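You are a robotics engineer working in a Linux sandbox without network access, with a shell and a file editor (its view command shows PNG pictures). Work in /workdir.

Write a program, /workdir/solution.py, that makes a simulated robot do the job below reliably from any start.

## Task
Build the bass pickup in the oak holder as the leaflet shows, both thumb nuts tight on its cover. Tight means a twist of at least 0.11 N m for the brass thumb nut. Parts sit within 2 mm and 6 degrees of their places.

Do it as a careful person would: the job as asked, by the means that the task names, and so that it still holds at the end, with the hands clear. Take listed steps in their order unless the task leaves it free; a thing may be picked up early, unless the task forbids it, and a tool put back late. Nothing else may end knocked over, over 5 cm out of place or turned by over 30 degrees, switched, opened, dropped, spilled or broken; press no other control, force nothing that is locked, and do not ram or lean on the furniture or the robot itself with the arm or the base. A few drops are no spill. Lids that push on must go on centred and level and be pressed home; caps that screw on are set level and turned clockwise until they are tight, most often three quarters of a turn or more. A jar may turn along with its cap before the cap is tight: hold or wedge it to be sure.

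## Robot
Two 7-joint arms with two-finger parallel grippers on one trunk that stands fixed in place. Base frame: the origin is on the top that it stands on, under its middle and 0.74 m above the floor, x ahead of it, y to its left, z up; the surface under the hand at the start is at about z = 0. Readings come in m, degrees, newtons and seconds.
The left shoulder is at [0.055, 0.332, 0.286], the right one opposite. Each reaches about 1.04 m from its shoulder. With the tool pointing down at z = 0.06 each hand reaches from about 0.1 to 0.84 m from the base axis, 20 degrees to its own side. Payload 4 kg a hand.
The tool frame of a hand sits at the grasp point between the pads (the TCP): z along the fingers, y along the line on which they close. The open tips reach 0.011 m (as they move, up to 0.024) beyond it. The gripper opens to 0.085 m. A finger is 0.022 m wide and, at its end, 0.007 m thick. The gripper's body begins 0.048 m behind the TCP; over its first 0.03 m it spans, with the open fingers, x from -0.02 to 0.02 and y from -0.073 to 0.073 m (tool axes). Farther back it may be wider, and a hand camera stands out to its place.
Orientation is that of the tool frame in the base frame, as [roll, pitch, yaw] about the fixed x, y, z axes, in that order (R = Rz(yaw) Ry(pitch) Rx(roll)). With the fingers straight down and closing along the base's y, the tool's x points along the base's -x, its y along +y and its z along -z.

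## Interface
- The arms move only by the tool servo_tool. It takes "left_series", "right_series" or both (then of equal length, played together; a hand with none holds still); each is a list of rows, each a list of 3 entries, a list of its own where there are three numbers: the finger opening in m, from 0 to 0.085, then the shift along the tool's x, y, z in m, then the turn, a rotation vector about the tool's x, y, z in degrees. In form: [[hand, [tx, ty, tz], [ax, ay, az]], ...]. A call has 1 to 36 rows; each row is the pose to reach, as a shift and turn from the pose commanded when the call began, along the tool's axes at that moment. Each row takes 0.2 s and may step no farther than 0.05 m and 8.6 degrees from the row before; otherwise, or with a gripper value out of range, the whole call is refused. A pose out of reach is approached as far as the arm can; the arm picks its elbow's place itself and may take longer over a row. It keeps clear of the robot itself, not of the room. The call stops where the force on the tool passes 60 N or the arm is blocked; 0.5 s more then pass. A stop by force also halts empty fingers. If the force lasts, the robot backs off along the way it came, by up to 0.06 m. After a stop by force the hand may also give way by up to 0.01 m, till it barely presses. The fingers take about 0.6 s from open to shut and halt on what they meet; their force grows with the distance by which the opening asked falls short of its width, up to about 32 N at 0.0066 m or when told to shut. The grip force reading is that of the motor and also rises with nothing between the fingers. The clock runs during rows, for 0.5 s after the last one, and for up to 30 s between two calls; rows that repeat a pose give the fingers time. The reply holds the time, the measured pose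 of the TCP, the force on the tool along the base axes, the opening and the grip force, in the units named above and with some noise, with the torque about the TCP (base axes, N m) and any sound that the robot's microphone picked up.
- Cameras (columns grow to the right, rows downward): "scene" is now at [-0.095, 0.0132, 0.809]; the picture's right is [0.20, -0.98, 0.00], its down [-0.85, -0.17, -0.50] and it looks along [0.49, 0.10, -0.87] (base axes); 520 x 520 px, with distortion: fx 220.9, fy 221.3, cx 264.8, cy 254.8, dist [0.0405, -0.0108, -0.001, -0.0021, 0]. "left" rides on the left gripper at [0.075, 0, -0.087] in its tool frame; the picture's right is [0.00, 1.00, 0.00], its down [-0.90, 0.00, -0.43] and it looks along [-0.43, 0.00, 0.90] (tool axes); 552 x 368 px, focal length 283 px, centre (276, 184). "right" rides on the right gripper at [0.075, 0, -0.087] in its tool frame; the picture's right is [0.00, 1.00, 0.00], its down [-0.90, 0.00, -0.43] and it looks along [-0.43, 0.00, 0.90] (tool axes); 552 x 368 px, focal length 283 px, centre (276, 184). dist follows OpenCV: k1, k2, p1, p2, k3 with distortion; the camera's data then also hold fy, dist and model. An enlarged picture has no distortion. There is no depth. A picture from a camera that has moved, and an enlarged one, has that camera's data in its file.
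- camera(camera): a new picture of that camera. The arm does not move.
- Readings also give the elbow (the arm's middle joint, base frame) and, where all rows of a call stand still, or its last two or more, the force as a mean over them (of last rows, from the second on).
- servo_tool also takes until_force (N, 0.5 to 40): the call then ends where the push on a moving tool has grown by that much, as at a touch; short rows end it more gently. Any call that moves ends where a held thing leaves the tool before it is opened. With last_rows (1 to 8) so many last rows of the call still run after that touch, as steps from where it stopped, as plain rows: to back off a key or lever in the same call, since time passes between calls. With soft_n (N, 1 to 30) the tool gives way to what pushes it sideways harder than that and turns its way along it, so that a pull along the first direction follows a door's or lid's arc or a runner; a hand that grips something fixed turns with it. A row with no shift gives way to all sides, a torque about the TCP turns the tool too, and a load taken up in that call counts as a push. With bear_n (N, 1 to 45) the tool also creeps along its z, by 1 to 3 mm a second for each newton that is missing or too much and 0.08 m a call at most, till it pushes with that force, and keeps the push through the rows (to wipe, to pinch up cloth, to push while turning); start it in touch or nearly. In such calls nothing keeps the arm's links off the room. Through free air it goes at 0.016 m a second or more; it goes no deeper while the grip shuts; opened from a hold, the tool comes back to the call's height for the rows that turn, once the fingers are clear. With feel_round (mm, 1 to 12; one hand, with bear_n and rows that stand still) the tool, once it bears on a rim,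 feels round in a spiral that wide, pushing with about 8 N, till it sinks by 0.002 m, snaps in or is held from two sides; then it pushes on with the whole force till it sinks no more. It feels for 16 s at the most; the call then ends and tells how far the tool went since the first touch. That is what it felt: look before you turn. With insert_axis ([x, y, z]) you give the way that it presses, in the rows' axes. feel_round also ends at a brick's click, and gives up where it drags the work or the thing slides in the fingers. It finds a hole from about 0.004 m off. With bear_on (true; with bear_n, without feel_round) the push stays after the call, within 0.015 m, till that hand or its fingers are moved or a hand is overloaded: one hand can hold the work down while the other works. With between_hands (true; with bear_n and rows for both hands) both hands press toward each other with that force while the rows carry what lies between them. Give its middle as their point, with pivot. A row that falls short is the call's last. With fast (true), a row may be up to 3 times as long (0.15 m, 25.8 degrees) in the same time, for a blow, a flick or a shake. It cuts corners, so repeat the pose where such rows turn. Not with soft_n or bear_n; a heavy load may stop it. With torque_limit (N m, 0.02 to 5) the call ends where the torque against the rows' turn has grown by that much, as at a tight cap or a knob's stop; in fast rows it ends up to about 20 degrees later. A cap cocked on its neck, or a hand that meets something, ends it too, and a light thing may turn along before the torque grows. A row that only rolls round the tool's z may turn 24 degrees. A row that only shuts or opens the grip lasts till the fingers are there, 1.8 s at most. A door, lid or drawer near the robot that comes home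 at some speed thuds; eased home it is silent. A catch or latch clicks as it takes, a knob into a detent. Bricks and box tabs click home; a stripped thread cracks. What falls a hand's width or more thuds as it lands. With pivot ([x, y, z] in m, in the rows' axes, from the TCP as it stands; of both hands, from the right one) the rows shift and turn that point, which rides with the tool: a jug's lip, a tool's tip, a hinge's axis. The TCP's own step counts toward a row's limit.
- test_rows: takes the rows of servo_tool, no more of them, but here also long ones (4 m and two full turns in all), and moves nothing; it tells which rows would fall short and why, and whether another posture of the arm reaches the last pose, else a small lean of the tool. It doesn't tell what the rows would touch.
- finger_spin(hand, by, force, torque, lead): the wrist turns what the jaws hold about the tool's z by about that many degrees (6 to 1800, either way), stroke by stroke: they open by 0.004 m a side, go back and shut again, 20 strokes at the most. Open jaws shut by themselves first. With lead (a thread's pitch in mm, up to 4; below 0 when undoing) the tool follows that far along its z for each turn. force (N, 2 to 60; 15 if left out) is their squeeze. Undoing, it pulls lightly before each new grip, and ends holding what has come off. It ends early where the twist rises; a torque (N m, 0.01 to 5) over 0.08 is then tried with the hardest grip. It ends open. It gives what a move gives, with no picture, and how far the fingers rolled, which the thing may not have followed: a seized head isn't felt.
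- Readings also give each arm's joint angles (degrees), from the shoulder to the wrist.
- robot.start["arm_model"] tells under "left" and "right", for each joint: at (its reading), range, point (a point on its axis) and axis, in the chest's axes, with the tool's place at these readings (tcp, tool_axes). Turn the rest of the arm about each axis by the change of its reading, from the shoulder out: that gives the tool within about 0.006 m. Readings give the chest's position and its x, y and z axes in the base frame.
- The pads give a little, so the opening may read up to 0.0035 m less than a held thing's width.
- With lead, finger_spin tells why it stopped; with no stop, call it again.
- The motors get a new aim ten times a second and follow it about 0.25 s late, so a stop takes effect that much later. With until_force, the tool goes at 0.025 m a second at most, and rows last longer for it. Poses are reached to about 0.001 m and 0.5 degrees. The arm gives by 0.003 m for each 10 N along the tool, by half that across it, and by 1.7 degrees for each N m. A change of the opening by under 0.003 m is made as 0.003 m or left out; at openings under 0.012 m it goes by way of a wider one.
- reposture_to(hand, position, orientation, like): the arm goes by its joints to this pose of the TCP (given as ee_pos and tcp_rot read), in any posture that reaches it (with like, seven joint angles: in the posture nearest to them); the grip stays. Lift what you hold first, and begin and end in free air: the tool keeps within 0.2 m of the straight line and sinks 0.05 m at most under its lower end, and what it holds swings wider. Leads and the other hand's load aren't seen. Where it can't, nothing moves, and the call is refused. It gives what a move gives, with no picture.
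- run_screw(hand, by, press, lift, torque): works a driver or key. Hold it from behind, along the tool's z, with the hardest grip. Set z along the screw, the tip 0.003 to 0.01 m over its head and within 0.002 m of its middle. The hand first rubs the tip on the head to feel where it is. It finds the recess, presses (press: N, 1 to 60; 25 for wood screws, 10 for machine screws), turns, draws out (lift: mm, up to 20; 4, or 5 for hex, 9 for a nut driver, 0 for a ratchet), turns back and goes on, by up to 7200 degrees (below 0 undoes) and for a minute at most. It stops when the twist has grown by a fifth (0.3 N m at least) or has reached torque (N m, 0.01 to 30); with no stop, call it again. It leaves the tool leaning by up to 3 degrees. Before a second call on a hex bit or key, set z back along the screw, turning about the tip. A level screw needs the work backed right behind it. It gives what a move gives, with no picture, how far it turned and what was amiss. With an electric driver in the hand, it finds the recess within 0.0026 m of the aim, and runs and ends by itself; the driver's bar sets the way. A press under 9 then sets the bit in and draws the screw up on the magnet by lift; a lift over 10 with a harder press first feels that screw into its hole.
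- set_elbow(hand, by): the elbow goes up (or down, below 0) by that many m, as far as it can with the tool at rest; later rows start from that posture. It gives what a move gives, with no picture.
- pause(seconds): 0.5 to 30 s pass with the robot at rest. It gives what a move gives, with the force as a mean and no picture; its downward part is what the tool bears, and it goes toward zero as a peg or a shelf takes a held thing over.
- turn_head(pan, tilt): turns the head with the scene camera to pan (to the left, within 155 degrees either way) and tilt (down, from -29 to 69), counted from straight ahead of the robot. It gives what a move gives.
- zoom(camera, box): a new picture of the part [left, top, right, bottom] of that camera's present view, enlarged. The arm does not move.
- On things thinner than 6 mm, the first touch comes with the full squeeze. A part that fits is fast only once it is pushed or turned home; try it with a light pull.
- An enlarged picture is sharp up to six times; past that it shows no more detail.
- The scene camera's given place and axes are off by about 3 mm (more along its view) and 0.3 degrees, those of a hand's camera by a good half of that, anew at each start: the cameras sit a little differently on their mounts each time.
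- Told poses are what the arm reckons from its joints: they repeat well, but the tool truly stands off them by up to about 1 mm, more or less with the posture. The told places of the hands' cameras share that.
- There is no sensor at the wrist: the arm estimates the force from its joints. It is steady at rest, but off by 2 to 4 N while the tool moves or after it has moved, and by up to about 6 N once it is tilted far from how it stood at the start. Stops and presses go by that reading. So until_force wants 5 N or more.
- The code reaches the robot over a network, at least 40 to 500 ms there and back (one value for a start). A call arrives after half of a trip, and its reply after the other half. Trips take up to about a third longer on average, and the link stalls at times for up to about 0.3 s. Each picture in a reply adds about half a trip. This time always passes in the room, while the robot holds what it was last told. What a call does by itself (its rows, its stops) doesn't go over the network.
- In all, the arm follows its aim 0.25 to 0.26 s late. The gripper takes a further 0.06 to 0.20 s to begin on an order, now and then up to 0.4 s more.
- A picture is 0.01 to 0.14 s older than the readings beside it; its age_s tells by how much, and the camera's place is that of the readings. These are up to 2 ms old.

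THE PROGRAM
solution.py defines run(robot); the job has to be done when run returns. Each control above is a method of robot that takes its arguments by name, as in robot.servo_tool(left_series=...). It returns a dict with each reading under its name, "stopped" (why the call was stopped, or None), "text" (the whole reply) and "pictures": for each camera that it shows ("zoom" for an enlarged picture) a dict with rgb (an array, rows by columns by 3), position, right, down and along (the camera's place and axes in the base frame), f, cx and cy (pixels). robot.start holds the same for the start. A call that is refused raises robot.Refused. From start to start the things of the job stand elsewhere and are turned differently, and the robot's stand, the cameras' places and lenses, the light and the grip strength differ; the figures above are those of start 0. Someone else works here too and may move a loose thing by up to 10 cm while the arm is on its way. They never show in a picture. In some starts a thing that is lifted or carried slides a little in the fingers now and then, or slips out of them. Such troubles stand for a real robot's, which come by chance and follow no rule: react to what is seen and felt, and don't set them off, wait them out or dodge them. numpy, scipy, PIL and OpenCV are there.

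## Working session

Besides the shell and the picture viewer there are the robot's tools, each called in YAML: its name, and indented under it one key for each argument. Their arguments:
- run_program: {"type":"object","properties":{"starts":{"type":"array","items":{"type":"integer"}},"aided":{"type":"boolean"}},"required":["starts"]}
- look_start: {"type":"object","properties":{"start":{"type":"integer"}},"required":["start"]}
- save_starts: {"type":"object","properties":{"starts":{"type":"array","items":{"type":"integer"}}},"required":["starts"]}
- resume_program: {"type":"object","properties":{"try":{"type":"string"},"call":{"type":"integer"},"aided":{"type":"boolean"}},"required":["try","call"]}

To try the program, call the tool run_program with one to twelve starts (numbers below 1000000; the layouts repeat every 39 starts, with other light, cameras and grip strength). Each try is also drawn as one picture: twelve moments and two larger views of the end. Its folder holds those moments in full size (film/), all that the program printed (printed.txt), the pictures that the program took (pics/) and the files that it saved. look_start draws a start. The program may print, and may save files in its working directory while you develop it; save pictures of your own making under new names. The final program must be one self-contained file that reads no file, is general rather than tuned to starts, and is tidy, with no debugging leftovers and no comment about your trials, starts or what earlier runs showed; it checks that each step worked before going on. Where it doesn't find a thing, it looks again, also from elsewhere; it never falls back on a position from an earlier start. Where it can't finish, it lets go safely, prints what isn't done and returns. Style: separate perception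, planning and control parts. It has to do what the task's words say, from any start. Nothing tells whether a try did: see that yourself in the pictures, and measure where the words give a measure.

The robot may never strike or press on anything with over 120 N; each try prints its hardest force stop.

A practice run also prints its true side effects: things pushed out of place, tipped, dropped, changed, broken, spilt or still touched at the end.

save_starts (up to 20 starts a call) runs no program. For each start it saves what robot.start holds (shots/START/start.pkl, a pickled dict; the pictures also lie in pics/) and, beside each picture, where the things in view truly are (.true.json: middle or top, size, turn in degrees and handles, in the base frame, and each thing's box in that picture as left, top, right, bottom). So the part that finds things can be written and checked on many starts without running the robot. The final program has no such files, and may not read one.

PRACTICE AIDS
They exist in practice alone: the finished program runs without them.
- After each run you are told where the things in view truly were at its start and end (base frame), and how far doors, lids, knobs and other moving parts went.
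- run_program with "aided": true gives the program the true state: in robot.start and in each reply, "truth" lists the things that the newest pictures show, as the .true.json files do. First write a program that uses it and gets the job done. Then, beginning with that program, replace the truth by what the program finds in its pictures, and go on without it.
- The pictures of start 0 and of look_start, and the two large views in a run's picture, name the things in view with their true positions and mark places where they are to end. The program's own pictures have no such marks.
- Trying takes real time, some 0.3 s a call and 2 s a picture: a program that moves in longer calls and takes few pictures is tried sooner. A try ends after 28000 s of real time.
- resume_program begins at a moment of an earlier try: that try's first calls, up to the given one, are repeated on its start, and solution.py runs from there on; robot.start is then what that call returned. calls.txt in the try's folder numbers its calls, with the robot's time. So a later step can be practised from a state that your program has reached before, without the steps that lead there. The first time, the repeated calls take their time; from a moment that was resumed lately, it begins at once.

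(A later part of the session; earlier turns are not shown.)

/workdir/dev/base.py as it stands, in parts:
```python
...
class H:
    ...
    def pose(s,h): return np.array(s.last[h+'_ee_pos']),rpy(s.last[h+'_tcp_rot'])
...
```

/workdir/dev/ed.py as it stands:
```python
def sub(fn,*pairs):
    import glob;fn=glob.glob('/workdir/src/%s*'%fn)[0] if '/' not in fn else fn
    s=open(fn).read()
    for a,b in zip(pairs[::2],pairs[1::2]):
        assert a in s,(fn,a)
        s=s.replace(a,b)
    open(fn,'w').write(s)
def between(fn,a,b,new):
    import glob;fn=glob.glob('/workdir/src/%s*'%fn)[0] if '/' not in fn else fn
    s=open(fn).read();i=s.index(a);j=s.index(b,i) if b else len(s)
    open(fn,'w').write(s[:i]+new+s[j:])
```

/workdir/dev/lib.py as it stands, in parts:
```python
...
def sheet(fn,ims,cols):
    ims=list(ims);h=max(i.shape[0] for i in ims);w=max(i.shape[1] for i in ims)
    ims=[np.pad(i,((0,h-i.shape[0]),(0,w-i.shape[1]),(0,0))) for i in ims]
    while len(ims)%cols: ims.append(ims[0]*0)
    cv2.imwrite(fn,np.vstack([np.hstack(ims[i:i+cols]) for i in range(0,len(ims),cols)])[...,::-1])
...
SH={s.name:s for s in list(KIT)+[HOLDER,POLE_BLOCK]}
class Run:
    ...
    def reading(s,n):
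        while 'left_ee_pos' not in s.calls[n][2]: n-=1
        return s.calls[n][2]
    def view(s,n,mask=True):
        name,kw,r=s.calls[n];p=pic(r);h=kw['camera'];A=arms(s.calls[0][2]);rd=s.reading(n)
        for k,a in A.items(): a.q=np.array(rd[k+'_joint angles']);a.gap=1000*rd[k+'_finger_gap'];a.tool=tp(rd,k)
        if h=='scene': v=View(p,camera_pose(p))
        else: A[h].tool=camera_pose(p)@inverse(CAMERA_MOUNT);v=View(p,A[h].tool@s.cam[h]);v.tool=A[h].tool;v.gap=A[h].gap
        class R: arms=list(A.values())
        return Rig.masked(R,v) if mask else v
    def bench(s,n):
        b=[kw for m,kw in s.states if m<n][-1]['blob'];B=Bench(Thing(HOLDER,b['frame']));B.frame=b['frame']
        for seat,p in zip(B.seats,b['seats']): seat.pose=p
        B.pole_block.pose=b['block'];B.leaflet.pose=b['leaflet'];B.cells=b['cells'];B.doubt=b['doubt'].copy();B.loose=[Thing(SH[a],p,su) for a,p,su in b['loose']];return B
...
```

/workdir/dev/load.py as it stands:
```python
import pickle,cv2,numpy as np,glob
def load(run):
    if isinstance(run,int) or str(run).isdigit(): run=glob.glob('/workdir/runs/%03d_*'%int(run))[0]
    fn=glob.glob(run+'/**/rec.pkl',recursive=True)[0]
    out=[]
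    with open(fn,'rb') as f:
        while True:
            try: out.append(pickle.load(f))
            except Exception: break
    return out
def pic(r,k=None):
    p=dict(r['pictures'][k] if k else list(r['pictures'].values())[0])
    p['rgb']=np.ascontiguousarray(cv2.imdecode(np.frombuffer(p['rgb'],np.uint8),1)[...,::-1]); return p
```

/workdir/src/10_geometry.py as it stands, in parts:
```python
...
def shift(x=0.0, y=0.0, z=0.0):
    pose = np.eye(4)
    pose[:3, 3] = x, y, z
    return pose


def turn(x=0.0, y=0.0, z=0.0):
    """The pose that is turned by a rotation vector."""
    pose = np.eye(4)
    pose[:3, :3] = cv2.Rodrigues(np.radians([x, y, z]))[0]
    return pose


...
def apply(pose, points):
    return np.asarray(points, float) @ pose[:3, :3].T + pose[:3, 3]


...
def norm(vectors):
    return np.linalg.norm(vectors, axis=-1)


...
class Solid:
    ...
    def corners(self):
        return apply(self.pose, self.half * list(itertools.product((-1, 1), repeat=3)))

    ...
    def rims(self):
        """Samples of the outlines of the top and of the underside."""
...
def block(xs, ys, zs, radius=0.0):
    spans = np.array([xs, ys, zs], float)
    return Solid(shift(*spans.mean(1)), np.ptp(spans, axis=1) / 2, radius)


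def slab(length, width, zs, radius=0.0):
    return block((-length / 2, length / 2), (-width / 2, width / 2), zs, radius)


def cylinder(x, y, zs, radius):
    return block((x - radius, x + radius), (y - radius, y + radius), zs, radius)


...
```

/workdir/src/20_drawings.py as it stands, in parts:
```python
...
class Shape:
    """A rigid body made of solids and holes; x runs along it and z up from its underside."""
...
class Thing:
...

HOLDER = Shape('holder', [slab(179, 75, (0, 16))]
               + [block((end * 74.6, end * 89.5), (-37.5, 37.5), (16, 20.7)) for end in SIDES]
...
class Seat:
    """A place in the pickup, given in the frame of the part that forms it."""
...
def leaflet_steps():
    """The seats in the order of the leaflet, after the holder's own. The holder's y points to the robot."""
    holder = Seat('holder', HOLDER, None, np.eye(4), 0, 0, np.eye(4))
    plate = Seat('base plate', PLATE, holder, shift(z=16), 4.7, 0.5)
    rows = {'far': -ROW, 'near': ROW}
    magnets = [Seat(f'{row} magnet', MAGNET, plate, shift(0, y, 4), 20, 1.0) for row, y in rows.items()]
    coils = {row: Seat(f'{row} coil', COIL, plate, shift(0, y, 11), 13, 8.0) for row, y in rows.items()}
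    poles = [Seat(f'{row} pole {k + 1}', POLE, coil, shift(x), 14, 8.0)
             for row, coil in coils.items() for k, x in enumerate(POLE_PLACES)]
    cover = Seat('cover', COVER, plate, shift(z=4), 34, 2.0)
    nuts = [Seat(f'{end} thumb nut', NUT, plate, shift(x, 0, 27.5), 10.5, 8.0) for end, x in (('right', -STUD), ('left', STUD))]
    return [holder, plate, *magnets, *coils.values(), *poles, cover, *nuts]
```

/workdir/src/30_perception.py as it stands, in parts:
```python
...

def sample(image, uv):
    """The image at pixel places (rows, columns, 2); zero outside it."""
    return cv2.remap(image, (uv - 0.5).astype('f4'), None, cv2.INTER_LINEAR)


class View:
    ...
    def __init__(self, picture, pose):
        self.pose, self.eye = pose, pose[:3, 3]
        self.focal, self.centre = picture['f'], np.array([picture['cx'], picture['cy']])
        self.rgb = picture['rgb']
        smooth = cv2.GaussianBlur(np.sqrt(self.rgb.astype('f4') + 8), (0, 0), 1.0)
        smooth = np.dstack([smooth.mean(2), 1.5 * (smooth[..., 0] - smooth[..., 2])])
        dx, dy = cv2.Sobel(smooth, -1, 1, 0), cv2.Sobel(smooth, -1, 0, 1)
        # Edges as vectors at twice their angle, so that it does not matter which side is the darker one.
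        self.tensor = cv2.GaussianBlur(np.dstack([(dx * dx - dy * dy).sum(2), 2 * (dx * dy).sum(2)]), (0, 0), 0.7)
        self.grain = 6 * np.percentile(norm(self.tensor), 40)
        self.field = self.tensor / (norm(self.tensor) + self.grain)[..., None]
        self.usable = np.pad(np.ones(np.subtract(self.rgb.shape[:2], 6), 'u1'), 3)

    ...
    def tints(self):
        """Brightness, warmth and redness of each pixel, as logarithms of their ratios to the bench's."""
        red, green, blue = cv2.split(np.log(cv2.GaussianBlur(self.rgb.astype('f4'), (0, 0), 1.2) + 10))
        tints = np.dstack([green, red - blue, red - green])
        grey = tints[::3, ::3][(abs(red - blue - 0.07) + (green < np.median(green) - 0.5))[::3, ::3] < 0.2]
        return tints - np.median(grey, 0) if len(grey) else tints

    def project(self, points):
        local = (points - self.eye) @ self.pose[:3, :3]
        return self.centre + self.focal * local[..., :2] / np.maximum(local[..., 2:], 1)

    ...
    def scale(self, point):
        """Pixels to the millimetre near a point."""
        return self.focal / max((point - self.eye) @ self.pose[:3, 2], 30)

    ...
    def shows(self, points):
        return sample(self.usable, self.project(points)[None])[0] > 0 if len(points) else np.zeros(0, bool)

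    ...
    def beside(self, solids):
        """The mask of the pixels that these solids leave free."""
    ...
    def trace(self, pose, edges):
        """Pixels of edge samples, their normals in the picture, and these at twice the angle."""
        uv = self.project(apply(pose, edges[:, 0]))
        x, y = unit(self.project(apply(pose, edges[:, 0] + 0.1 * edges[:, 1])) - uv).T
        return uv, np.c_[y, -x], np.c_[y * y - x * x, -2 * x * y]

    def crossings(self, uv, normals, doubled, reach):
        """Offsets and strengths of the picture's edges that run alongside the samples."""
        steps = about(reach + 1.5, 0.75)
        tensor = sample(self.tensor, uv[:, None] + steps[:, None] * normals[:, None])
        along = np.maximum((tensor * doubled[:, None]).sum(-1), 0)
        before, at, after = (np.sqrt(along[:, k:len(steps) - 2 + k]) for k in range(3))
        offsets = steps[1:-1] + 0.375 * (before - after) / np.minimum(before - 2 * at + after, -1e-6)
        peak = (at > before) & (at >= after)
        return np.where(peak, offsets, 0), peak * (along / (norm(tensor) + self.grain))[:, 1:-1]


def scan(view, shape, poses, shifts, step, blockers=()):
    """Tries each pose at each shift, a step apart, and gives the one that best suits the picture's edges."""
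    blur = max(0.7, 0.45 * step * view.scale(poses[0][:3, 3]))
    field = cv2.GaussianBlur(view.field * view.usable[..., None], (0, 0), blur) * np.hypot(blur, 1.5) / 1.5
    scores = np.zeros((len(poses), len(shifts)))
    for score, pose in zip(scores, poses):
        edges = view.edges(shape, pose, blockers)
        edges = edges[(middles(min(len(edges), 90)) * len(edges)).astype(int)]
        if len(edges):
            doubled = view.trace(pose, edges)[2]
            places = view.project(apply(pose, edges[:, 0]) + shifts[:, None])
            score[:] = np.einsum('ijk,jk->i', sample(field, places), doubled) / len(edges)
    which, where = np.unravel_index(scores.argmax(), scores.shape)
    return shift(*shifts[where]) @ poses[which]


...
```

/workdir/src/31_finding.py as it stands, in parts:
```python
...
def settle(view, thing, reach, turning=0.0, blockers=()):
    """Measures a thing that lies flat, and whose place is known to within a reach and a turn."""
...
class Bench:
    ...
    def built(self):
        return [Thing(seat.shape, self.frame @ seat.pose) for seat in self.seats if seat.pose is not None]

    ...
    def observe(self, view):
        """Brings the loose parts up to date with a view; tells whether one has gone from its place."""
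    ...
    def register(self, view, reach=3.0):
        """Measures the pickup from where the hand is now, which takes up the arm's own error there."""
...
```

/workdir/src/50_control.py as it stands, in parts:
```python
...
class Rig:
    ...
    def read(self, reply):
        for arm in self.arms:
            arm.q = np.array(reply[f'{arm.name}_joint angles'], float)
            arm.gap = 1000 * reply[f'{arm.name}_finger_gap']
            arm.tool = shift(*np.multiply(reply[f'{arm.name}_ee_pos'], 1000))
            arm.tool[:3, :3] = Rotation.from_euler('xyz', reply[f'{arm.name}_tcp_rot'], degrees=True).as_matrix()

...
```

View /workdir/pics/s0.png

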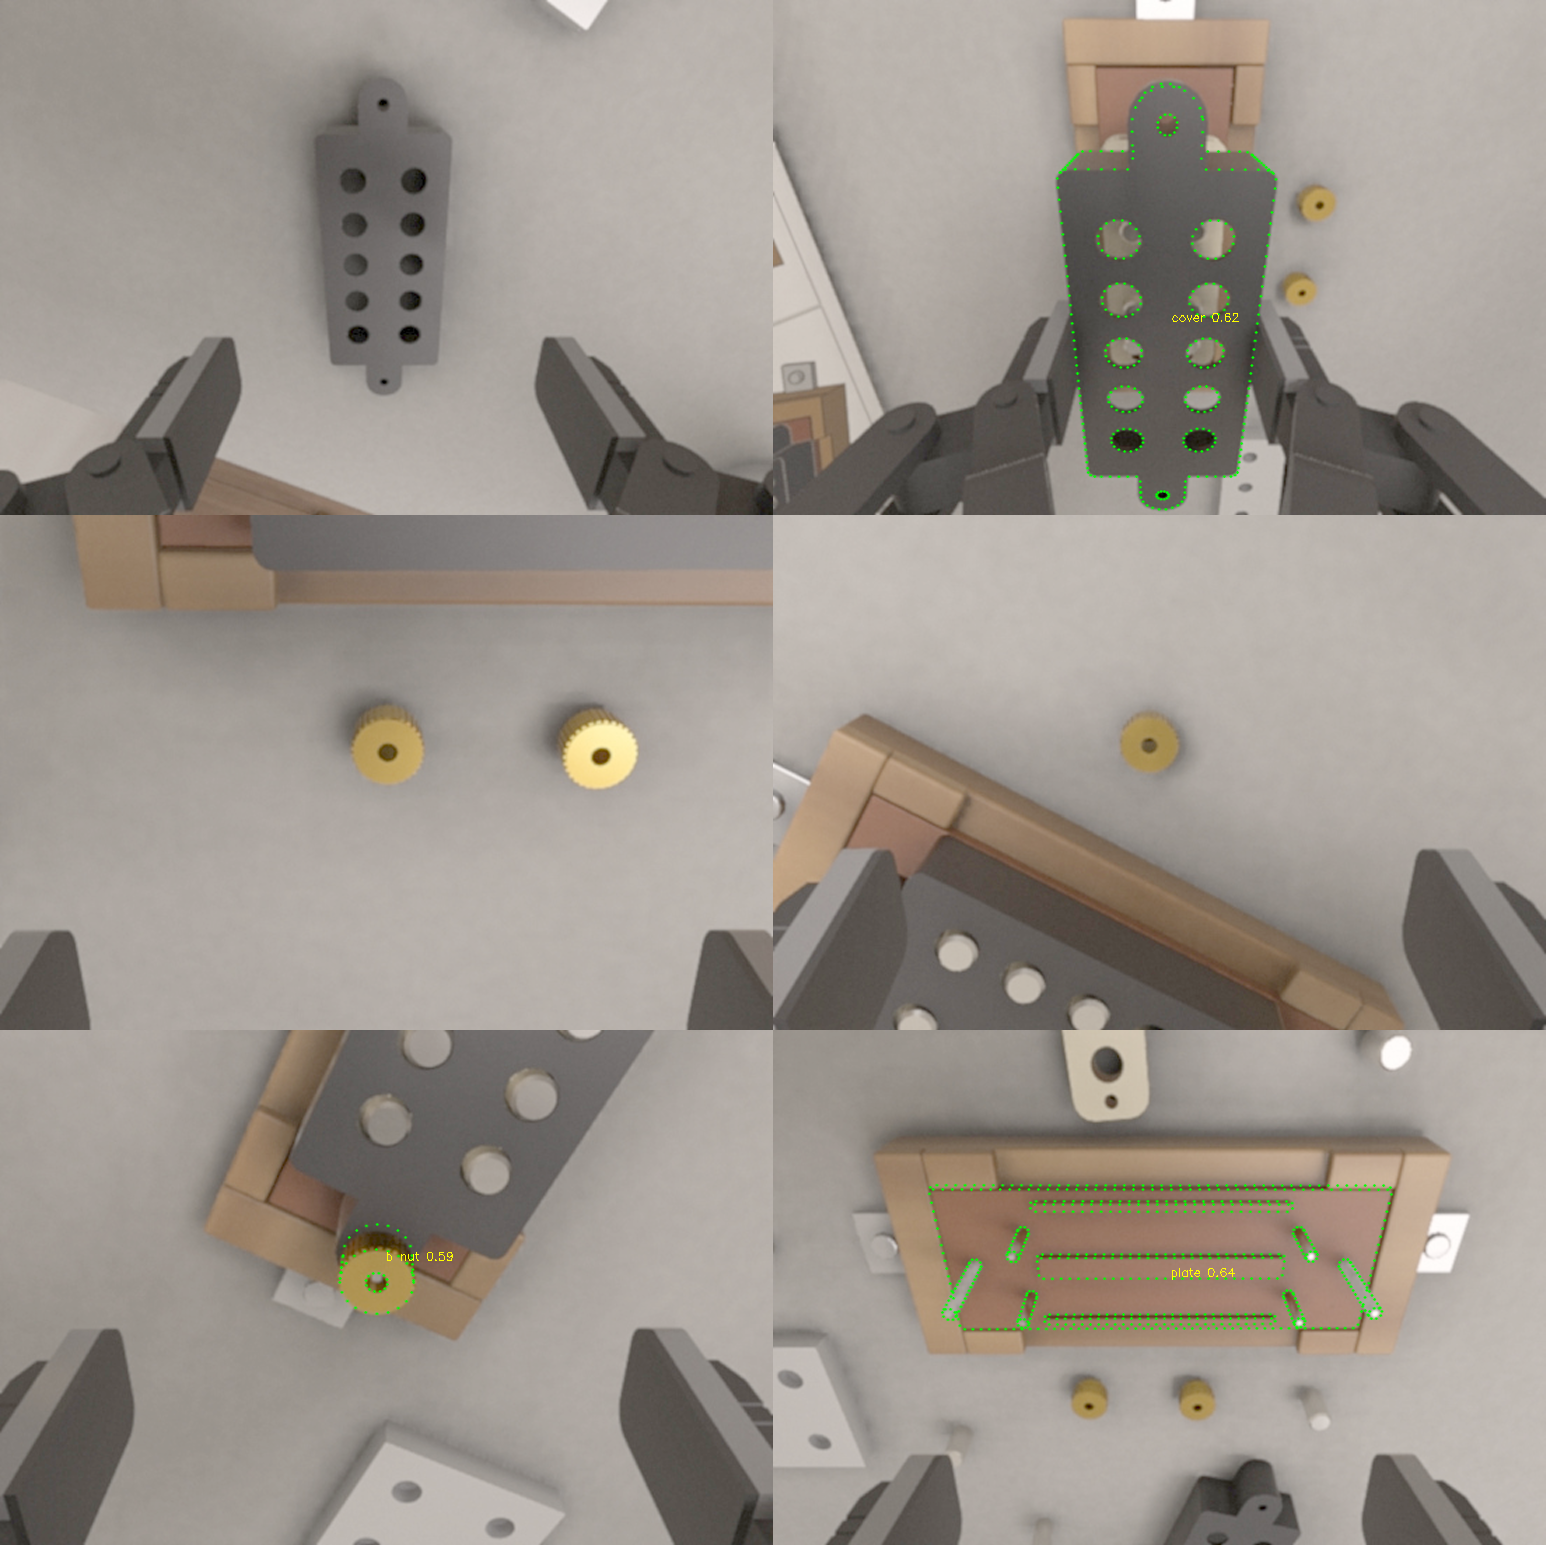

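```bash
cd /workdir; cat > dev/refine.py <<'E'
exec(open('/workdir/dev/lib.py').read())
np.set_printoptions(precision=2)
P0=dict(hl=89.5,hw=37.5,rim=20.7,pl=74.6,pw=26.9,stop=52.8,tabl=109.5,tabw=12,tabz=3,scx=99.5,scr=4.5,scz=5.5,
 L=74,W=26,ribl=42,ribm=3.9,ribi=20.1,ribo=22.5,ribz=8,pinr=1.8,pinz=23,studr=2,studz=37,
 ml=43.3,mw=7.5,cl=51,cw=11.5,cr=6,fl=1.6,wind=1.5,hr=5,phr=2.2,pr=4.75,ptr=3.9,pch=.85,
 vl=54,vw=26.1,vr=3,lugw=8,vh=5.35,vsh=2.25,nr=7.7,nh=2.27)
def shapes(p):
    g=type('g',(),p);S={}
    S['holder']=Shape('holder',[slab(2*g.hl,2*g.hw,(0,16))]+[block((e*g.pl,e*g.hl),(-g.hw,g.hw),(16,g.rim)) for e in SIDES]+[block((e*g.stop,e*g.pl),(s*g.pw,s*g.hw),(16,g.rim)) for e in SIDES for s in SIDES]+[slab(2*g.tabl,2*g.tabw,(0,g.tabz))]+[cylinder(e*g.scx,0,(g.tabz,g.scz),g.scr) for e in SIDES])
    S['base plate']=Shape('base plate',[slab(2*g.L,2*g.W,(0,5)),slab(2*g.ribl,2*g.ribm,(5,g.ribz))]+[block((-g.ribl,g.ribl),(s*g.ribi,s*g.ribo),(5,g.ribz)) for s in SIDES]+[cylinder(e*PIN,s*ROW,(5,g.pinz),g.pinr) for e in SIDES for s in SIDES]+[cylinder(e*STUD,0,(5,g.studz),g.studr) for e in SIDES])
    S['magnet']=Shape('magnet',[slab(2*g.ml,2*g.mw,(0,6.5))])
    S['coil']=Shape('coil',[slab(2*g.cl,2*g.cw,(0,g.fl),g.cr),slab(2*(g.cl-g.wind),2*(g.cw-g.wind),(g.fl,14-g.fl),g.cr),slab(2*g.cl,2*g.cw,(14-g.fl,14),g.cr)],[cylinder(x,0,(0,14),g.hr) for x in POLE_PLACES]+[cylinder(e*PIN,0,(0,14),g.phr) for e in SIDES])
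    S['pole']=Shape('pole',[cylinder(0,0,(g.pch,19-g.pch),g.pr),cylinder(0,0,(0,19),g.ptr)])
    S['cover']=Shape('cover',[slab(2*g.vl,2*g.vw,(0,24),g.vr),slab(2*(64+g.lugw),2*g.lugw,(0,24),g.lugw)],[cylinder(x,s*ROW,(22,24),g.vh) for x in POLE_PLACES for s in SIDES]+[cylinder(e*STUD,0,(0,24),g.vsh) for e in SIDES])
    S['thumb nut']=Shape('thumb nut',[cylinder(0,0,(0,12),g.nr)],[cylinder(0,0,(0,12),g.nh)])
    return S
use={'holder':'hl hw rim pl pw stop tabl tabw tabz scx scr scz','base plate':'L W ribl ribm ribi ribo ribz pinr pinz studr studz','magnet':'ml mw','coil':'cl cw cr fl wind hr phr','pole':'pr ptr pch','cover':'vl vw vr lugw vh vsh','thumb nut':'nr nh'}
import random
data={k:[] for k in use}
for rn in ['014_3','015_0','015_1','015_3','015_4','015_5','015_7']:
    R=Run(rn)
    for n,(c,kw,r) in R.calls.items():
        if c!='zoom' or kw['camera']=='scene' or n<R.states[0][0]-3: continue
        B=R.bench(max(n,R.states[0][0]+1));v=None
        for t in B.loose+B.built[:2]:
            if t in B.loose or len(B.built)<=2:
                p=r['pictures']['zoom'];d=(t.middle-np.array(p['position'])*1000)@p['along']
                if d>0 and p['f']/d>(2.6 if t.shape.round else 1.5): data[t.shape.name].append((R,n,t))
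S=shapes(P0);sel={}
for k in sys.argv[1:]:
    random.seed(0);random.shuffle(data[k]);sel[k]=[]
    for R,n,t in data[k]:
        v=R.view(n)
        if v.shows(t.corners()).mean()<.7: continue
        s=settle(v,Thing(S[k],t.pose),3,1)
        if s.support>.45: sel[k].append((v,s.pose))
        if len(sel[k])==30: break
    P=dict(P0)
    def score(p):
        sh=shapes(p)[k];return np.mean([fit(v,sh,pose,[1,1,.4,.1,.1,.5],.6).support for v,pose in sel[k]])
    print(k,len(sel[k]),round(score(P),3))
    for rnd in range(2):
      for a in use[k].split():
        ds=np.array([-.6,-.3,0,.3,.6])*(2 if a in('cr','vr','ribl','pinz','studz','scx','scr','scz','tabz','tabl','tabw','wind') else 1)/(1+rnd)
        sc=np.array([score({**P,a:P[a]+d}) for d in ds]);c=np.polyfit(ds,sc,2)
        d=np.clip(-c[1]/2/c[0],ds[0],ds[-1]) if c[0]<0 else ds[sc.argmax()];P[a]+=d
        if rnd: print('  ',a,P0[a],'->',round(P[a],2),'range %.3f'%np.ptp(sc),end=';')
    print('\n  final',round(score(P),3),flush=True)
E
export OMP_NUM_THREADS=1 OPENBLAS_NUM_THREADS=1; (python3 dev/refine.py holder magnet pole "thumb nut" > /tmp/a.txt 2>&1 &) ; timeout 560 python3 dev/refine.py "base plate" coil cover; sleep 5; cat /tmp/a.txt
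```

```text
base plate 7 0.539
   L 74 -> 73.65 range 0.010;   W 26 -> 26.0 range 0.033;   ribl 42 -> 40.38 range 0.009;   ribm 3.9 -> 3.6 range 0.039;   ribi 20.1 -> 20.64 range 0.018;   ribo 22.5 -> 22.8 range 0.004;   ribz 8 -> 7.1 range 0.010;   pinr 1.8 -> 1.65 range 0.012;   pinz 23 -> 23.86 range 0.003;   studr 2 -> 1.9 range 0.017;   studz 37 -> 38.34 range 0.002;
  final 0.611
coil 30 0.56
   cl 51 -> 51.07 range 0.010;   cw 11.5 -> 11.62 range 0.089;   cr 6 -> 6.49 range 0.013;   fl 1.6 -> 1.66 range 0.009;   wind 1.5 -> -0.09 range 0.135;   hr 5 -> 4.46 range 0.095;   phr 2.2 -> 1.9 range 0.035;
  final 0.839
cover 5 0.651
   vl 54 -> 53.75 range 0.013;   vw 26.1 -> 26.07 range 0.030;   vr 3 -> 3.28 range 0.007;   lugw 8 -> 8.82 range 0.038;   vh 5.35 -> 5.04 range 0.088;   vsh 2.25 -> 1.91 range 0.018;
  final 0.817
holder 9 0.542
   hl 89.5 -> 89.14 range 0.015;   hw 37.5 -> 37.5 range 0.034;   rim 20.7 -> 20.73 range 0.009;   pl 74.6 -> 74.74 range 0.012;   pw 26.9 -> 26.98 range 0.009;   stop 52.8 -> 52.65 range 0.010;   tabl 109.5 -> 110.61 range 0.017;   tabw 12 -> 11.42 range 0.019;   tabz 3 -> 3.54 range 0.008;   scx 99.5 -> 97.7 range 0.006;   scr 4.5 -> 3.57 range 0.012;   scz 5.5 -> 5.11 range 0.005;
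  final 0.616
magnet 15 0.676
   ml 43.3 -> 43.31 range 0.017;   mw 7.5 -> 7.57 range 0.083;
  final 0.683
```

```bash
cd /workdir; cat /tmp/a.txt | tail -6; sed -e '/^S=shapes(P0)/,$d' dev/refine.py > dev/refine0.py; cat > /tmp/t.py <<'E'
exec(open('/workdir/dev/refine0.py').read())
def retensor(v,ex):
    sm=cv2.GaussianBlur((v.rgb.astype('f4')+8)**ex,(0,0),1.0)
    sm=np.dstack([sm.mean(2),1.5*(sm[...,0]-sm[...,2])]);dx,dy=cv2.Sobel(sm,-1,1,0),cv2.Sobel(sm,-1,0,1)
    v.tensor=cv2.GaussianBlur(np.dstack([(dx*dx-dy*dy).sum(2),2*(dx*dy).sum(2)]),(0,0),.7);v.grain=6*np.percentile(norm(v.tensor),40)
S=shapes(P0);random.seed(0);random.shuffle(data['coil']);k=0
for R,n,t in data['coil']:
    v=R.view(n)
    if v.shows(t.corners()).mean()<.9: continue
    s=settle(v,Thing(S['coil'],t.pose),3,1)
    if s.support<.45: continue
    o=[]
    for ex in (.5,1,2.2):
        retensor(v,ex);e=np.vstack([cylinder(x,0,(0,14),4.8).rims() for x in POLE_PLACES]);e=e[e[:,0,2]>13]
        uv,nn,dd=v.trace(s.pose,e);off,st=v.crossings(uv,nn,dd,3);off=off[np.arange(len(off)),(st*np.exp(-(off/3)**2)).argmax(1)]
        cen=v.project(apply(s.pose,np.c_[np.round(e[:,0,0]/18)*18,0*off,14+0*off]));sg=np.sign(((uv-cen)*nn).sum(1))
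        o.append(round(4.8+np.median(off*sg)/v.scale(s.middle),2))
    print(n,round(v.scale(s.middle),1),o);k+=1
    if k>14:break
E
python3 /tmp/t.py
```

```text
pole 30 0.553
   pr 4.75 -> 4.62 range 0.124;   ptr 3.9 -> 3.94 range 0.077;   pch 0.85 -> 1.08 range 0.015;
  final 0.591
thumb nut 30 0.545
   nr 7.7 -> 7.75 range 0.140;   nh 2.27 -> 2.08 range 0.047;
  final 0.573
94 1.8 [np.float64(4.76), np.float64(4.79), np.float64(4.84)]
87 1.8 [np.float64(4.39), np.float64(4.51), np.float64(4.79)]
132 1.8 [np.float64(4.33), np.float64(4.49), np.float64(4.74)]
175 2.0 [np.float64(4.37), np.float64(4.53), np.float64(4.75)]
102 1.8 [np.float64(4.33), np.float64(4.48), np.float64(4.74)]
24 1.7 [np.float64(4.77), np.float64(4.8), np.float64(4.86)]
78 1.7 [np.float64(4.5), np.float64(4.65), np.float64(4.8)]
70 1.6 [np.float64(4.36), np.float64(4.53), np.float64(4.8)]
78 1.8 [np.float64(4.74), np.float64(4.78), np.float64(4.84)]
117 1.8 [np.float64(4.31), np.float64(4.46), np.float64(4.72)]
160 2.0 [np.float64(4.4), np.float64(4.55), np.float64(4.77)]
130 2.0 [np.float64(4.39), np.float64(4.52), np.float64(4.76)]
74 1.8 [np.float64(4.61), np.float64(4.69), np.float64(4.82)]
100 2.0 [np.float64(4.37), np.float64(4.54), np.float64(4.76)]
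147 1.8 [np.float64(4.34), np.float64(4.51), np.float64(4.76)]
```

```bash
cd /workdir; cat > dev/evalfind.py <<'E'
exec(open('/workdir/dev/lib.py').read())
import multiprocessing as mp, collections
cv2.setNumThreads(1)
TN={'pickup base plate':'base plate','bar magnet':'magnet','wound coil':'coil','steel pole':'pole','pickup cover':'cover','brass thumb nut':'thumb nut'}
def cases(R,every=1):
    last=None;out=[]
    for n,(c,kw,r) in R.calls.items():
        if c!='zoom' or n<13 or 'truth' not in r: continue
        h=kw['camera'];p=r['pictures']['zoom']
        if h!='scene' and R.reading(n)[h+'_finger_gap']<.08: continue
        key=np.r_[np.array(p['position'])*1000,np.array(p['along'])*200]
        if any(norm(key-k)<6 for k,_ in out[-12:]): continue
        out.append((key,n))
    return [n for _,n in out][::every]
def one(rn):
    R=Run(rn);res=[]
    allt=[(n,TN[t['name']],np.array(t['centre'])*1000) for n,(c,kw,r) in R.calls.items() if c=='zoom' for t in r.get('truth',[]) if t['name'] in TN]
    for n in cases(R,EVERY):
        v=R.view(n);B=R.bench(max(n,R.states[0][0]+1));old=B.loose
        B.loose=[t for t in old if not t.shape.round and not v.shows(t.corners(3)).all()];kept=list(B.loose)
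        ok=v.usable&v.beside(B.leaflet.solids+HEAD_POST[:3]);t0=time.process_time()
        if R.calls[n][1]['camera']=='scene':
            B.frame=settle(v,Thing(HOLDER,B.frame),6,1).pose if v.shows(Thing(HOLDER,B.frame).corners()).mean()>.4 else B.frame
        else: B.register(v) if v.shows(Thing(HOLDER,B.frame).corners()).mean()>.4 else 0
        B.observe(v);dt=time.process_time()-t0;seen=[t for t in B.loose if t not in kept]
        tr=[(TN[t['name']],np.array(t['centre'])*1000,t) for t in R.calls[n][2]['truth'] if t['name'] in TN]
        for name,c,t in tr:
            if norm((c-B.frame[:3,3])[:2]/[22,75])<1 and t['tilt']==0 and c[2]>15: continue
            T=Thing(SH[name],shift(*c)@turn(z=t['yaw'])@shift(z=-SH[name].height/2))
            if not (sample(ok,v.project(T.corners(1))[None])>0).all() or any(k.shape.name==name and norm(k.middle-c)<15 for k in kept): continue
            m=min((s for s in seen if s.shape.name==name),key=lambda s:norm(s.middle-c),default=None)
            hit=m is not None and norm(m.middle-c)<(9 if R.calls[n][1]['camera']=='scene' else 5)
            if hit and SH[name].round and (m.pose[2,2]>.7)!=(t['tilt']<45 or t['tilt']>135): hit=False
            res.append((rn,n,name,'hit' if hit else 'miss',v.scale(c),m.support if hit else 0,c,R.calls[n][1]['camera']=='scene',t['tilt'],norm((m.middle-c)[:2]) if hit else 0))
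        for s in seen:
            if not any(nm==s.shape.name and norm(c-s.middle)<12 for k,nm,c in allt): res.append((rn,n,s.shape.name,'false',v.scale(s.middle),s.support,s.middle,R.calls[n][1]['camera']=='scene',0,0))
        res.append((rn,n,'view','time',dt,0,0,0,0,0))
    return res
EVERY=int(sys.argv[1]);RUNS=sys.argv[2:] or ['014_1','014_3','014_4','015_0','015_1','015_3','015_4','015_5','015_7']
if __name__=='__main__':
    res=sum(mp.Pool(2).map(one,RUNS,1),[]);pickle.dump(res,open('/tmp/res.pkl','wb'))
    T=[r[4] for r in res if r[3]=='time'];print('views',len(T),'cpu %.2f max %.2f'%(np.mean(T),max(T)))
    for name in TN.values():
        o=name.ljust(10)
        for lab,f in (('scene',lambda r:r[7]),('far',lambda r:not r[7] and r[4]<2),('near',lambda r:not r[7] and r[4]>=2)):
            x=[r for r in res if r[2]==name and f(r)];h=[r[5] for r in x if r[3]=='hit'];fp=[r[5] for r in x if r[3]=='false']
            o+=' | %s %d/%d s%.2f/%.2f fp%d(%.2f)'%(lab,len(h),len(h)+sum(r[3]=='miss' for r in x),np.percentile(h or [0],10),np.median(h or [0]),len(fp),max(fp or [0]))
        print(o)
E
cat > dev/seemiss.py <<'E'
exec(open('/workdir/dev/lib.py').read())
import random
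res=pickle.load(open('/tmp/res.pkl','rb'));ims=[];RS={}
for spec in sys.argv[1:]:
    kind,name,k=spec.split(':');x=[r for r in res if r[3]==kind and name in r[2] and r[2]!='view' or name=='long' and r[3]==kind and not SH[r[2]].round];random.seed(0);random.shuffle(x)
    for r in sorted(x[:int(k)],key=lambda r:r[:2]):
        R=RS.setdefault(r[0],None) or RS.__setitem__(r[0],Run(r[0])) or RS[r[0]];v=R.view(r[1],False);uv=v.project(r[6]);w=int(max(24,SH[r[2]].length*.7)*r[4])
        im=cv2.getRectSubPix(v.rgb,(2*w,2*w),tuple(map(float,uv)));im=cv2.resize(im,(130,130),interpolation=cv2.INTER_AREA if w>65 else cv2.INTER_CUBIC);im=((im/255)**.75*255).astype('u1')
        cv2.putText(im,'%s:%d %s'%(r[0],r[1],kind[0]),(2,10),0,.38,(255,0,0),1);cv2.putText(im,'%s %.2f'%(r[2][-5:],r[5]),(2,125),0,.38,(255,255,0),1);ims.append(im)
sheet('pics/s0.png',ims,12)
E
export OMP_NUM_THREADS=1 OPENBLAS_NUM_THREADS=1; time python3 dev/evalfind.py 1
```

```text
views 253 cpu 0.46 max 1.36
base plate | scene 2/2 s0.55/0.55 fp0(0.00) | far 7/10 s0.53/0.54 fp5(0.58) | near 0/0 s0.00/0.00 fp0(0.00)
magnet     | scene 0/0 s0.00/0.00 fp1(0.70) | far 14/14 s0.57/0.73 fp1(0.48) | near 12/12 s0.57/0.66 fp0(0.00)
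coil       | scene 1/3 s0.59/0.59 fp0(0.00) | far 28/28 s0.45/0.50 fp0(0.00) | near 0/0 s0.00/0.00 fp3(0.98)
pole       | scene 8/24 s0.44/0.52 fp2(0.50) | far 146/213 s0.43/0.48 fp15(0.70) | near 56/82 s0.44/0.51 fp10(0.73)
cover      | scene 0/0 s0.00/0.00 fp0(0.00) | far 7/7 s0.56/0.61 fp1(0.44) | near 0/0 s0.00/0.00 fp0(0.00)
thumb nut  | scene 1/1 s0.72/0.72 fp1(0.63) | far 18/18 s0.52/0.55 fp14(0.64) | near 24/25 s0.52/0.56 fp0(0.00)
real	1m8.458s
user	2m4.922s
sys	0m1.751s
```

```bash
cd /workdir; cp -r src /tmp/src_015; python3 - <<'E'
exec(open('/workdir/dev/ed.py').read())
sub('/workdir/dev/evalfind.py',"if any(norm(key-k)<6","if h!='scene' and any(norm(key-k)<6")
sub('30','''        smooth = cv2.GaussianBlur(np.sqrt(self.rgb.astype('f4') + 8), (0, 0), 1.0)
        smooth = np.dstack([smooth.mean(2), 1.5 * (smooth[..., 0] - smooth[..., 2])])
''','''        light = blurred((self.rgb.astype('f4') / 255) ** 2.2, SIG)  # in linear light, blur does not shift an edge
        smooth = np.dstack([light.mean(2), COL * (light[..., 0] - light[..., 2])])
''','''        self.tensor = cv2.GaussianBlur(np.dstack([(dx * dx - dy * dy).sum(2), 2 * (dx * dy).sum(2)]), (0, 0), 0.7)
        self.grain = 6 * np.percentile(norm(self.tensor), 40)
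''','''        self.tensor = blurred(np.dstack([(dx * dx - dy * dy).sum(2), 2 * (dx * dy).sum(2)]), 0.7)
        glow = blurred(smooth[..., 0] + 0.01, 3) ** 1.4
        self.grain = glow * GR * np.percentile(norm(self.tensor) / glow, 40)
''','''def sample(image, uv):''','''import os
SIG=float(os.environ.get('SIG',1));COL=float(os.environ.get('COL',1.5));GR=float(os.environ.get('GR',6))
def blurred(image, sigma):
    return cv2.GaussianBlur(image.astype('f4'), (0, 0), sigma)


def sample(image, uv):''',
'(along / (norm(tensor) + self.grain))','(along / (norm(tensor) + sample(self.grain, uv[:, None]) + 1e-9))',
"cv2.GaussianBlur(self.rgb.astype('f4'), (0, 0), 1.2)","blurred(self.rgb, 1.2)",
"cv2.GaussianBlur(view.field * view.usable[..., None], (0, 0), blur)","blurred(view.field * view.usable[..., None], blur)",
"np.minimum(before - 2 * at + after, -1e-6)","np.minimum(before - 2 * at + after, -1e-9)")
E
export OMP_NUM_THREADS=1 OPENBLAS_NUM_THREADS=1; (python3 dev/refine.py holder magnet pole "thumb nut" > /tmp/a.txt 2>&1 &) ; timeout 560 python3 dev/refine.py "base plate" coil cover; sleep 60; cat /tmp/a.txt
```

```text
base plate 7 0.53
   L 74 -> 73.31 range 0.010;   W 26 -> 26.02 range 0.021;   ribl 42 -> 40.55 range 0.007;   ribm 3.9 -> 3.37 range 0.031;   ribi 20.1 -> 20.61 range 0.028;   ribo 22.5 -> 22.71 range 0.007;   ribz 8 -> 7.2 range 0.011;   pinr 1.8 -> 1.72 range 0.015;   pinz 23 -> 23.27 range 0.003;   studr 2 -> 1.75 range 0.011;   studz 37 -> 37.6 range 0.003;
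  final 0.687
coil 30 0.666
   cl 51 -> 51.02 range 0.016;   cw 11.5 -> 11.48 range 0.094;   cr 6 -> 6.48 range 0.012;   fl 1.6 -> 1.0 range 0.015;   wind 1.5 -> -0.02 range 0.157;   hr 5 -> 4.81 range 0.098;   phr 2.2 -> 2.05 range 0.020;
  final 0.874
cover 5 0.738
   vl 54 -> 53.83 range 0.014;   vw 26.1 -> 26.16 range 0.029;   vr 3 -> 3.18 range 0.007;   lugw 8 -> 8.9 range 0.058;   vh 5.35 -> 5.34 range 0.082;   vsh 2.25 -> 2.25 range 0.013;
  final 0.831
holder 7 0.537
   hl 89.5 -> 88.88 range 0.015;   hw 37.5 -> 37.36 range 0.038;   rim 20.7 -> 20.77 range 0.011;   pl 74.6 -> 74.71 range 0.013;   pw 26.9 -> 27.04 range 0.011;   stop 52.8 -> 52.64 range 0.006;   tabl 109.5 -> 110.53 range 0.018;   tabw 12 -> 11.4 range 0.030;   tabz 3 -> 3.12 range 0.018;   scx 99.5 -> 100.94 range 0.006;   scr 4.5 -> 3.48 range 0.006;   scz 5.5 -> 4.78 range 0.002;
  final 0.65
magnet 15 0.615
   ml 43.3 -> 43.38 range 0.025;   mw 7.5 -> 7.59 range 0.071;
  final 0.621
pole 27 0.53
   pr 4.75 -> 4.61 range 0.117;   ptr 3.9 -> 3.92 range 0.089;   pch 0.85 -> 1.12 range 0.016;
  final 0.573
thumb nut 30 0.658
   nr 7.7 -> 7.75 range 0.191;   nh 2.27 -> 2.25 range 0.118;
  final 0.668
```

```bash
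cd /workdir; python3 - <<'E'
exec(open('/workdir/dev/ed.py').read())
between('20',"HOLDER = Shape(","KIT = {",'''HOLDER = Shape('holder', [slab(178.4, 75, (0, 16)), slab(221, 23, (0, 3))]
               + [cylinder(end * 100.5, 0, (3, 5), 4.2) for end in SIDES]
               + [block((end * 74.7, end * 89.2), (-37.5, 37.5), (16, 20.8)) for end in SIDES]
               + [block((end * 52.6, end * 74.7), (side * 27, side * 37.5), (16, 20.8))
                  for end in SIDES for side in SIDES])
PLATE = Shape('base plate', [slab(147.6, 52, (0, 5)), slab(81, 7, (5, 7.2))]
              + [block((-40.5, 40.5), (side * 20.6, side * 22.7), (5, 7.2)) for side in SIDES]
              + [cylinder(end * PIN, side * ROW, (5, 23.5), 1.75) for end in SIDES for side in SIDES]
              + [cylinder(end * STUD, 0, (5, 37.5), 1.9) for end in SIDES])
MAGNET = Shape('magnet', [slab(86.8, 15, (0, 6.5))])
COIL = Shape('coil', [slab(102, 23, (0, 1.5), 6.5), slab(99, 20, (1.5, 12.5), 6), slab(102, 23, (12.5, 14), 6.5)],
             [cylinder(x, 0, (0, 14), 4.85) for x in POLE_PLACES]
             + [cylinder(end * PIN, 0, (0, 14), 2.1) for end in SIDES])
POLE = Shape('pole', [cylinder(0, 0, (1, 18), 4.7), cylinder(0, 0, (0, 19), 3.9)])
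COVER = Shape('cover', [slab(107.7, 52.3, (0, 24), 3.2), slab(144.5, 17.8, (0, 24), 8.5)],
              [cylinder(x, side * ROW, (22, 24), 5.35) for x in POLE_PLACES for side in SIDES]
              + [cylinder(end * STUD, 0, (0, 24), 2.25) for end in SIDES])
NUT = Shape('thumb nut', [cylinder(0, 0, (0, 12), 7.75)], [cylinder(0, 0, (0, 12), 2.25)])
''')
sub('20',"shift(z=16), 4.7, 0.5)","shift(z=16), 4.8, 0.5)","shift(0, y, 4), 20, 1.0)","shift(0, y, 5), 20, 1.0)","shift(0, y, 11), 13, 8.0)","shift(0, y, 11.5), 12.5, 8.0)",
"shift(x), 14, 8.0)","shift(x), 14, 5.5)","shift(z=4), 34, 2.0)","shift(z=5), 33, 2.0)",
"""[Seat(f'{end} thumb nut', NUT, plate, shift(x, 0, 27.5), 10.5, 8.0) for end, x in (('right', -STUD), ('left', STUD))]""",
"""[Seat(f'{end} thumb nut', NUT, plate, shift(x, 0, 29), 9, 4.5)
            for end, x in (('right', -STUD), ('left', STUD))]""")
E
export OMP_NUM_THREADS=1 OPENBLAS_NUM_THREADS=1; python3 dev/evalfind.py 1; python3 dev/seemiss.py miss:pole:48 false:pole:24 false:nut:12 false:long:12
```

```text
views 328 cpu 0.46 max 1.37
base plate | scene 4/4 s0.58/0.58 fp0(0.00) | far 7/10 s0.66/0.71 fp4(0.60) | near 0/0 s0.00/0.00 fp0(0.00)
magnet     | scene 21/21 s0.65/0.83 fp1(0.62) | far 12/14 s0.54/0.79 fp5(0.72) | near 10/12 s0.51/0.59 fp0(0.00)
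coil       | scene 30/40 s0.69/0.74 fp4(0.72) | far 28/28 s0.62/0.69 fp0(0.00) | near 0/0 s0.00/0.00 fp3(0.98)
pole       | scene 154/256 s0.44/0.50 fp6(0.58) | far 99/215 s0.43/0.45 fp2(0.45) | near 51/82 s0.44/0.49 fp2(0.49)
cover      | scene 0/0 s0.00/0.00 fp0(0.00) | far 7/7 s0.70/0.77 fp1(0.56) | near 0/0 s0.00/0.00 fp0(0.00)
thumb nut  | scene 21/27 s0.70/0.73 fp11(0.73) | far 18/18 s0.66/0.70 fp13(0.80) | near 25/25 s0.67/0.68 fp0(0.00)
```

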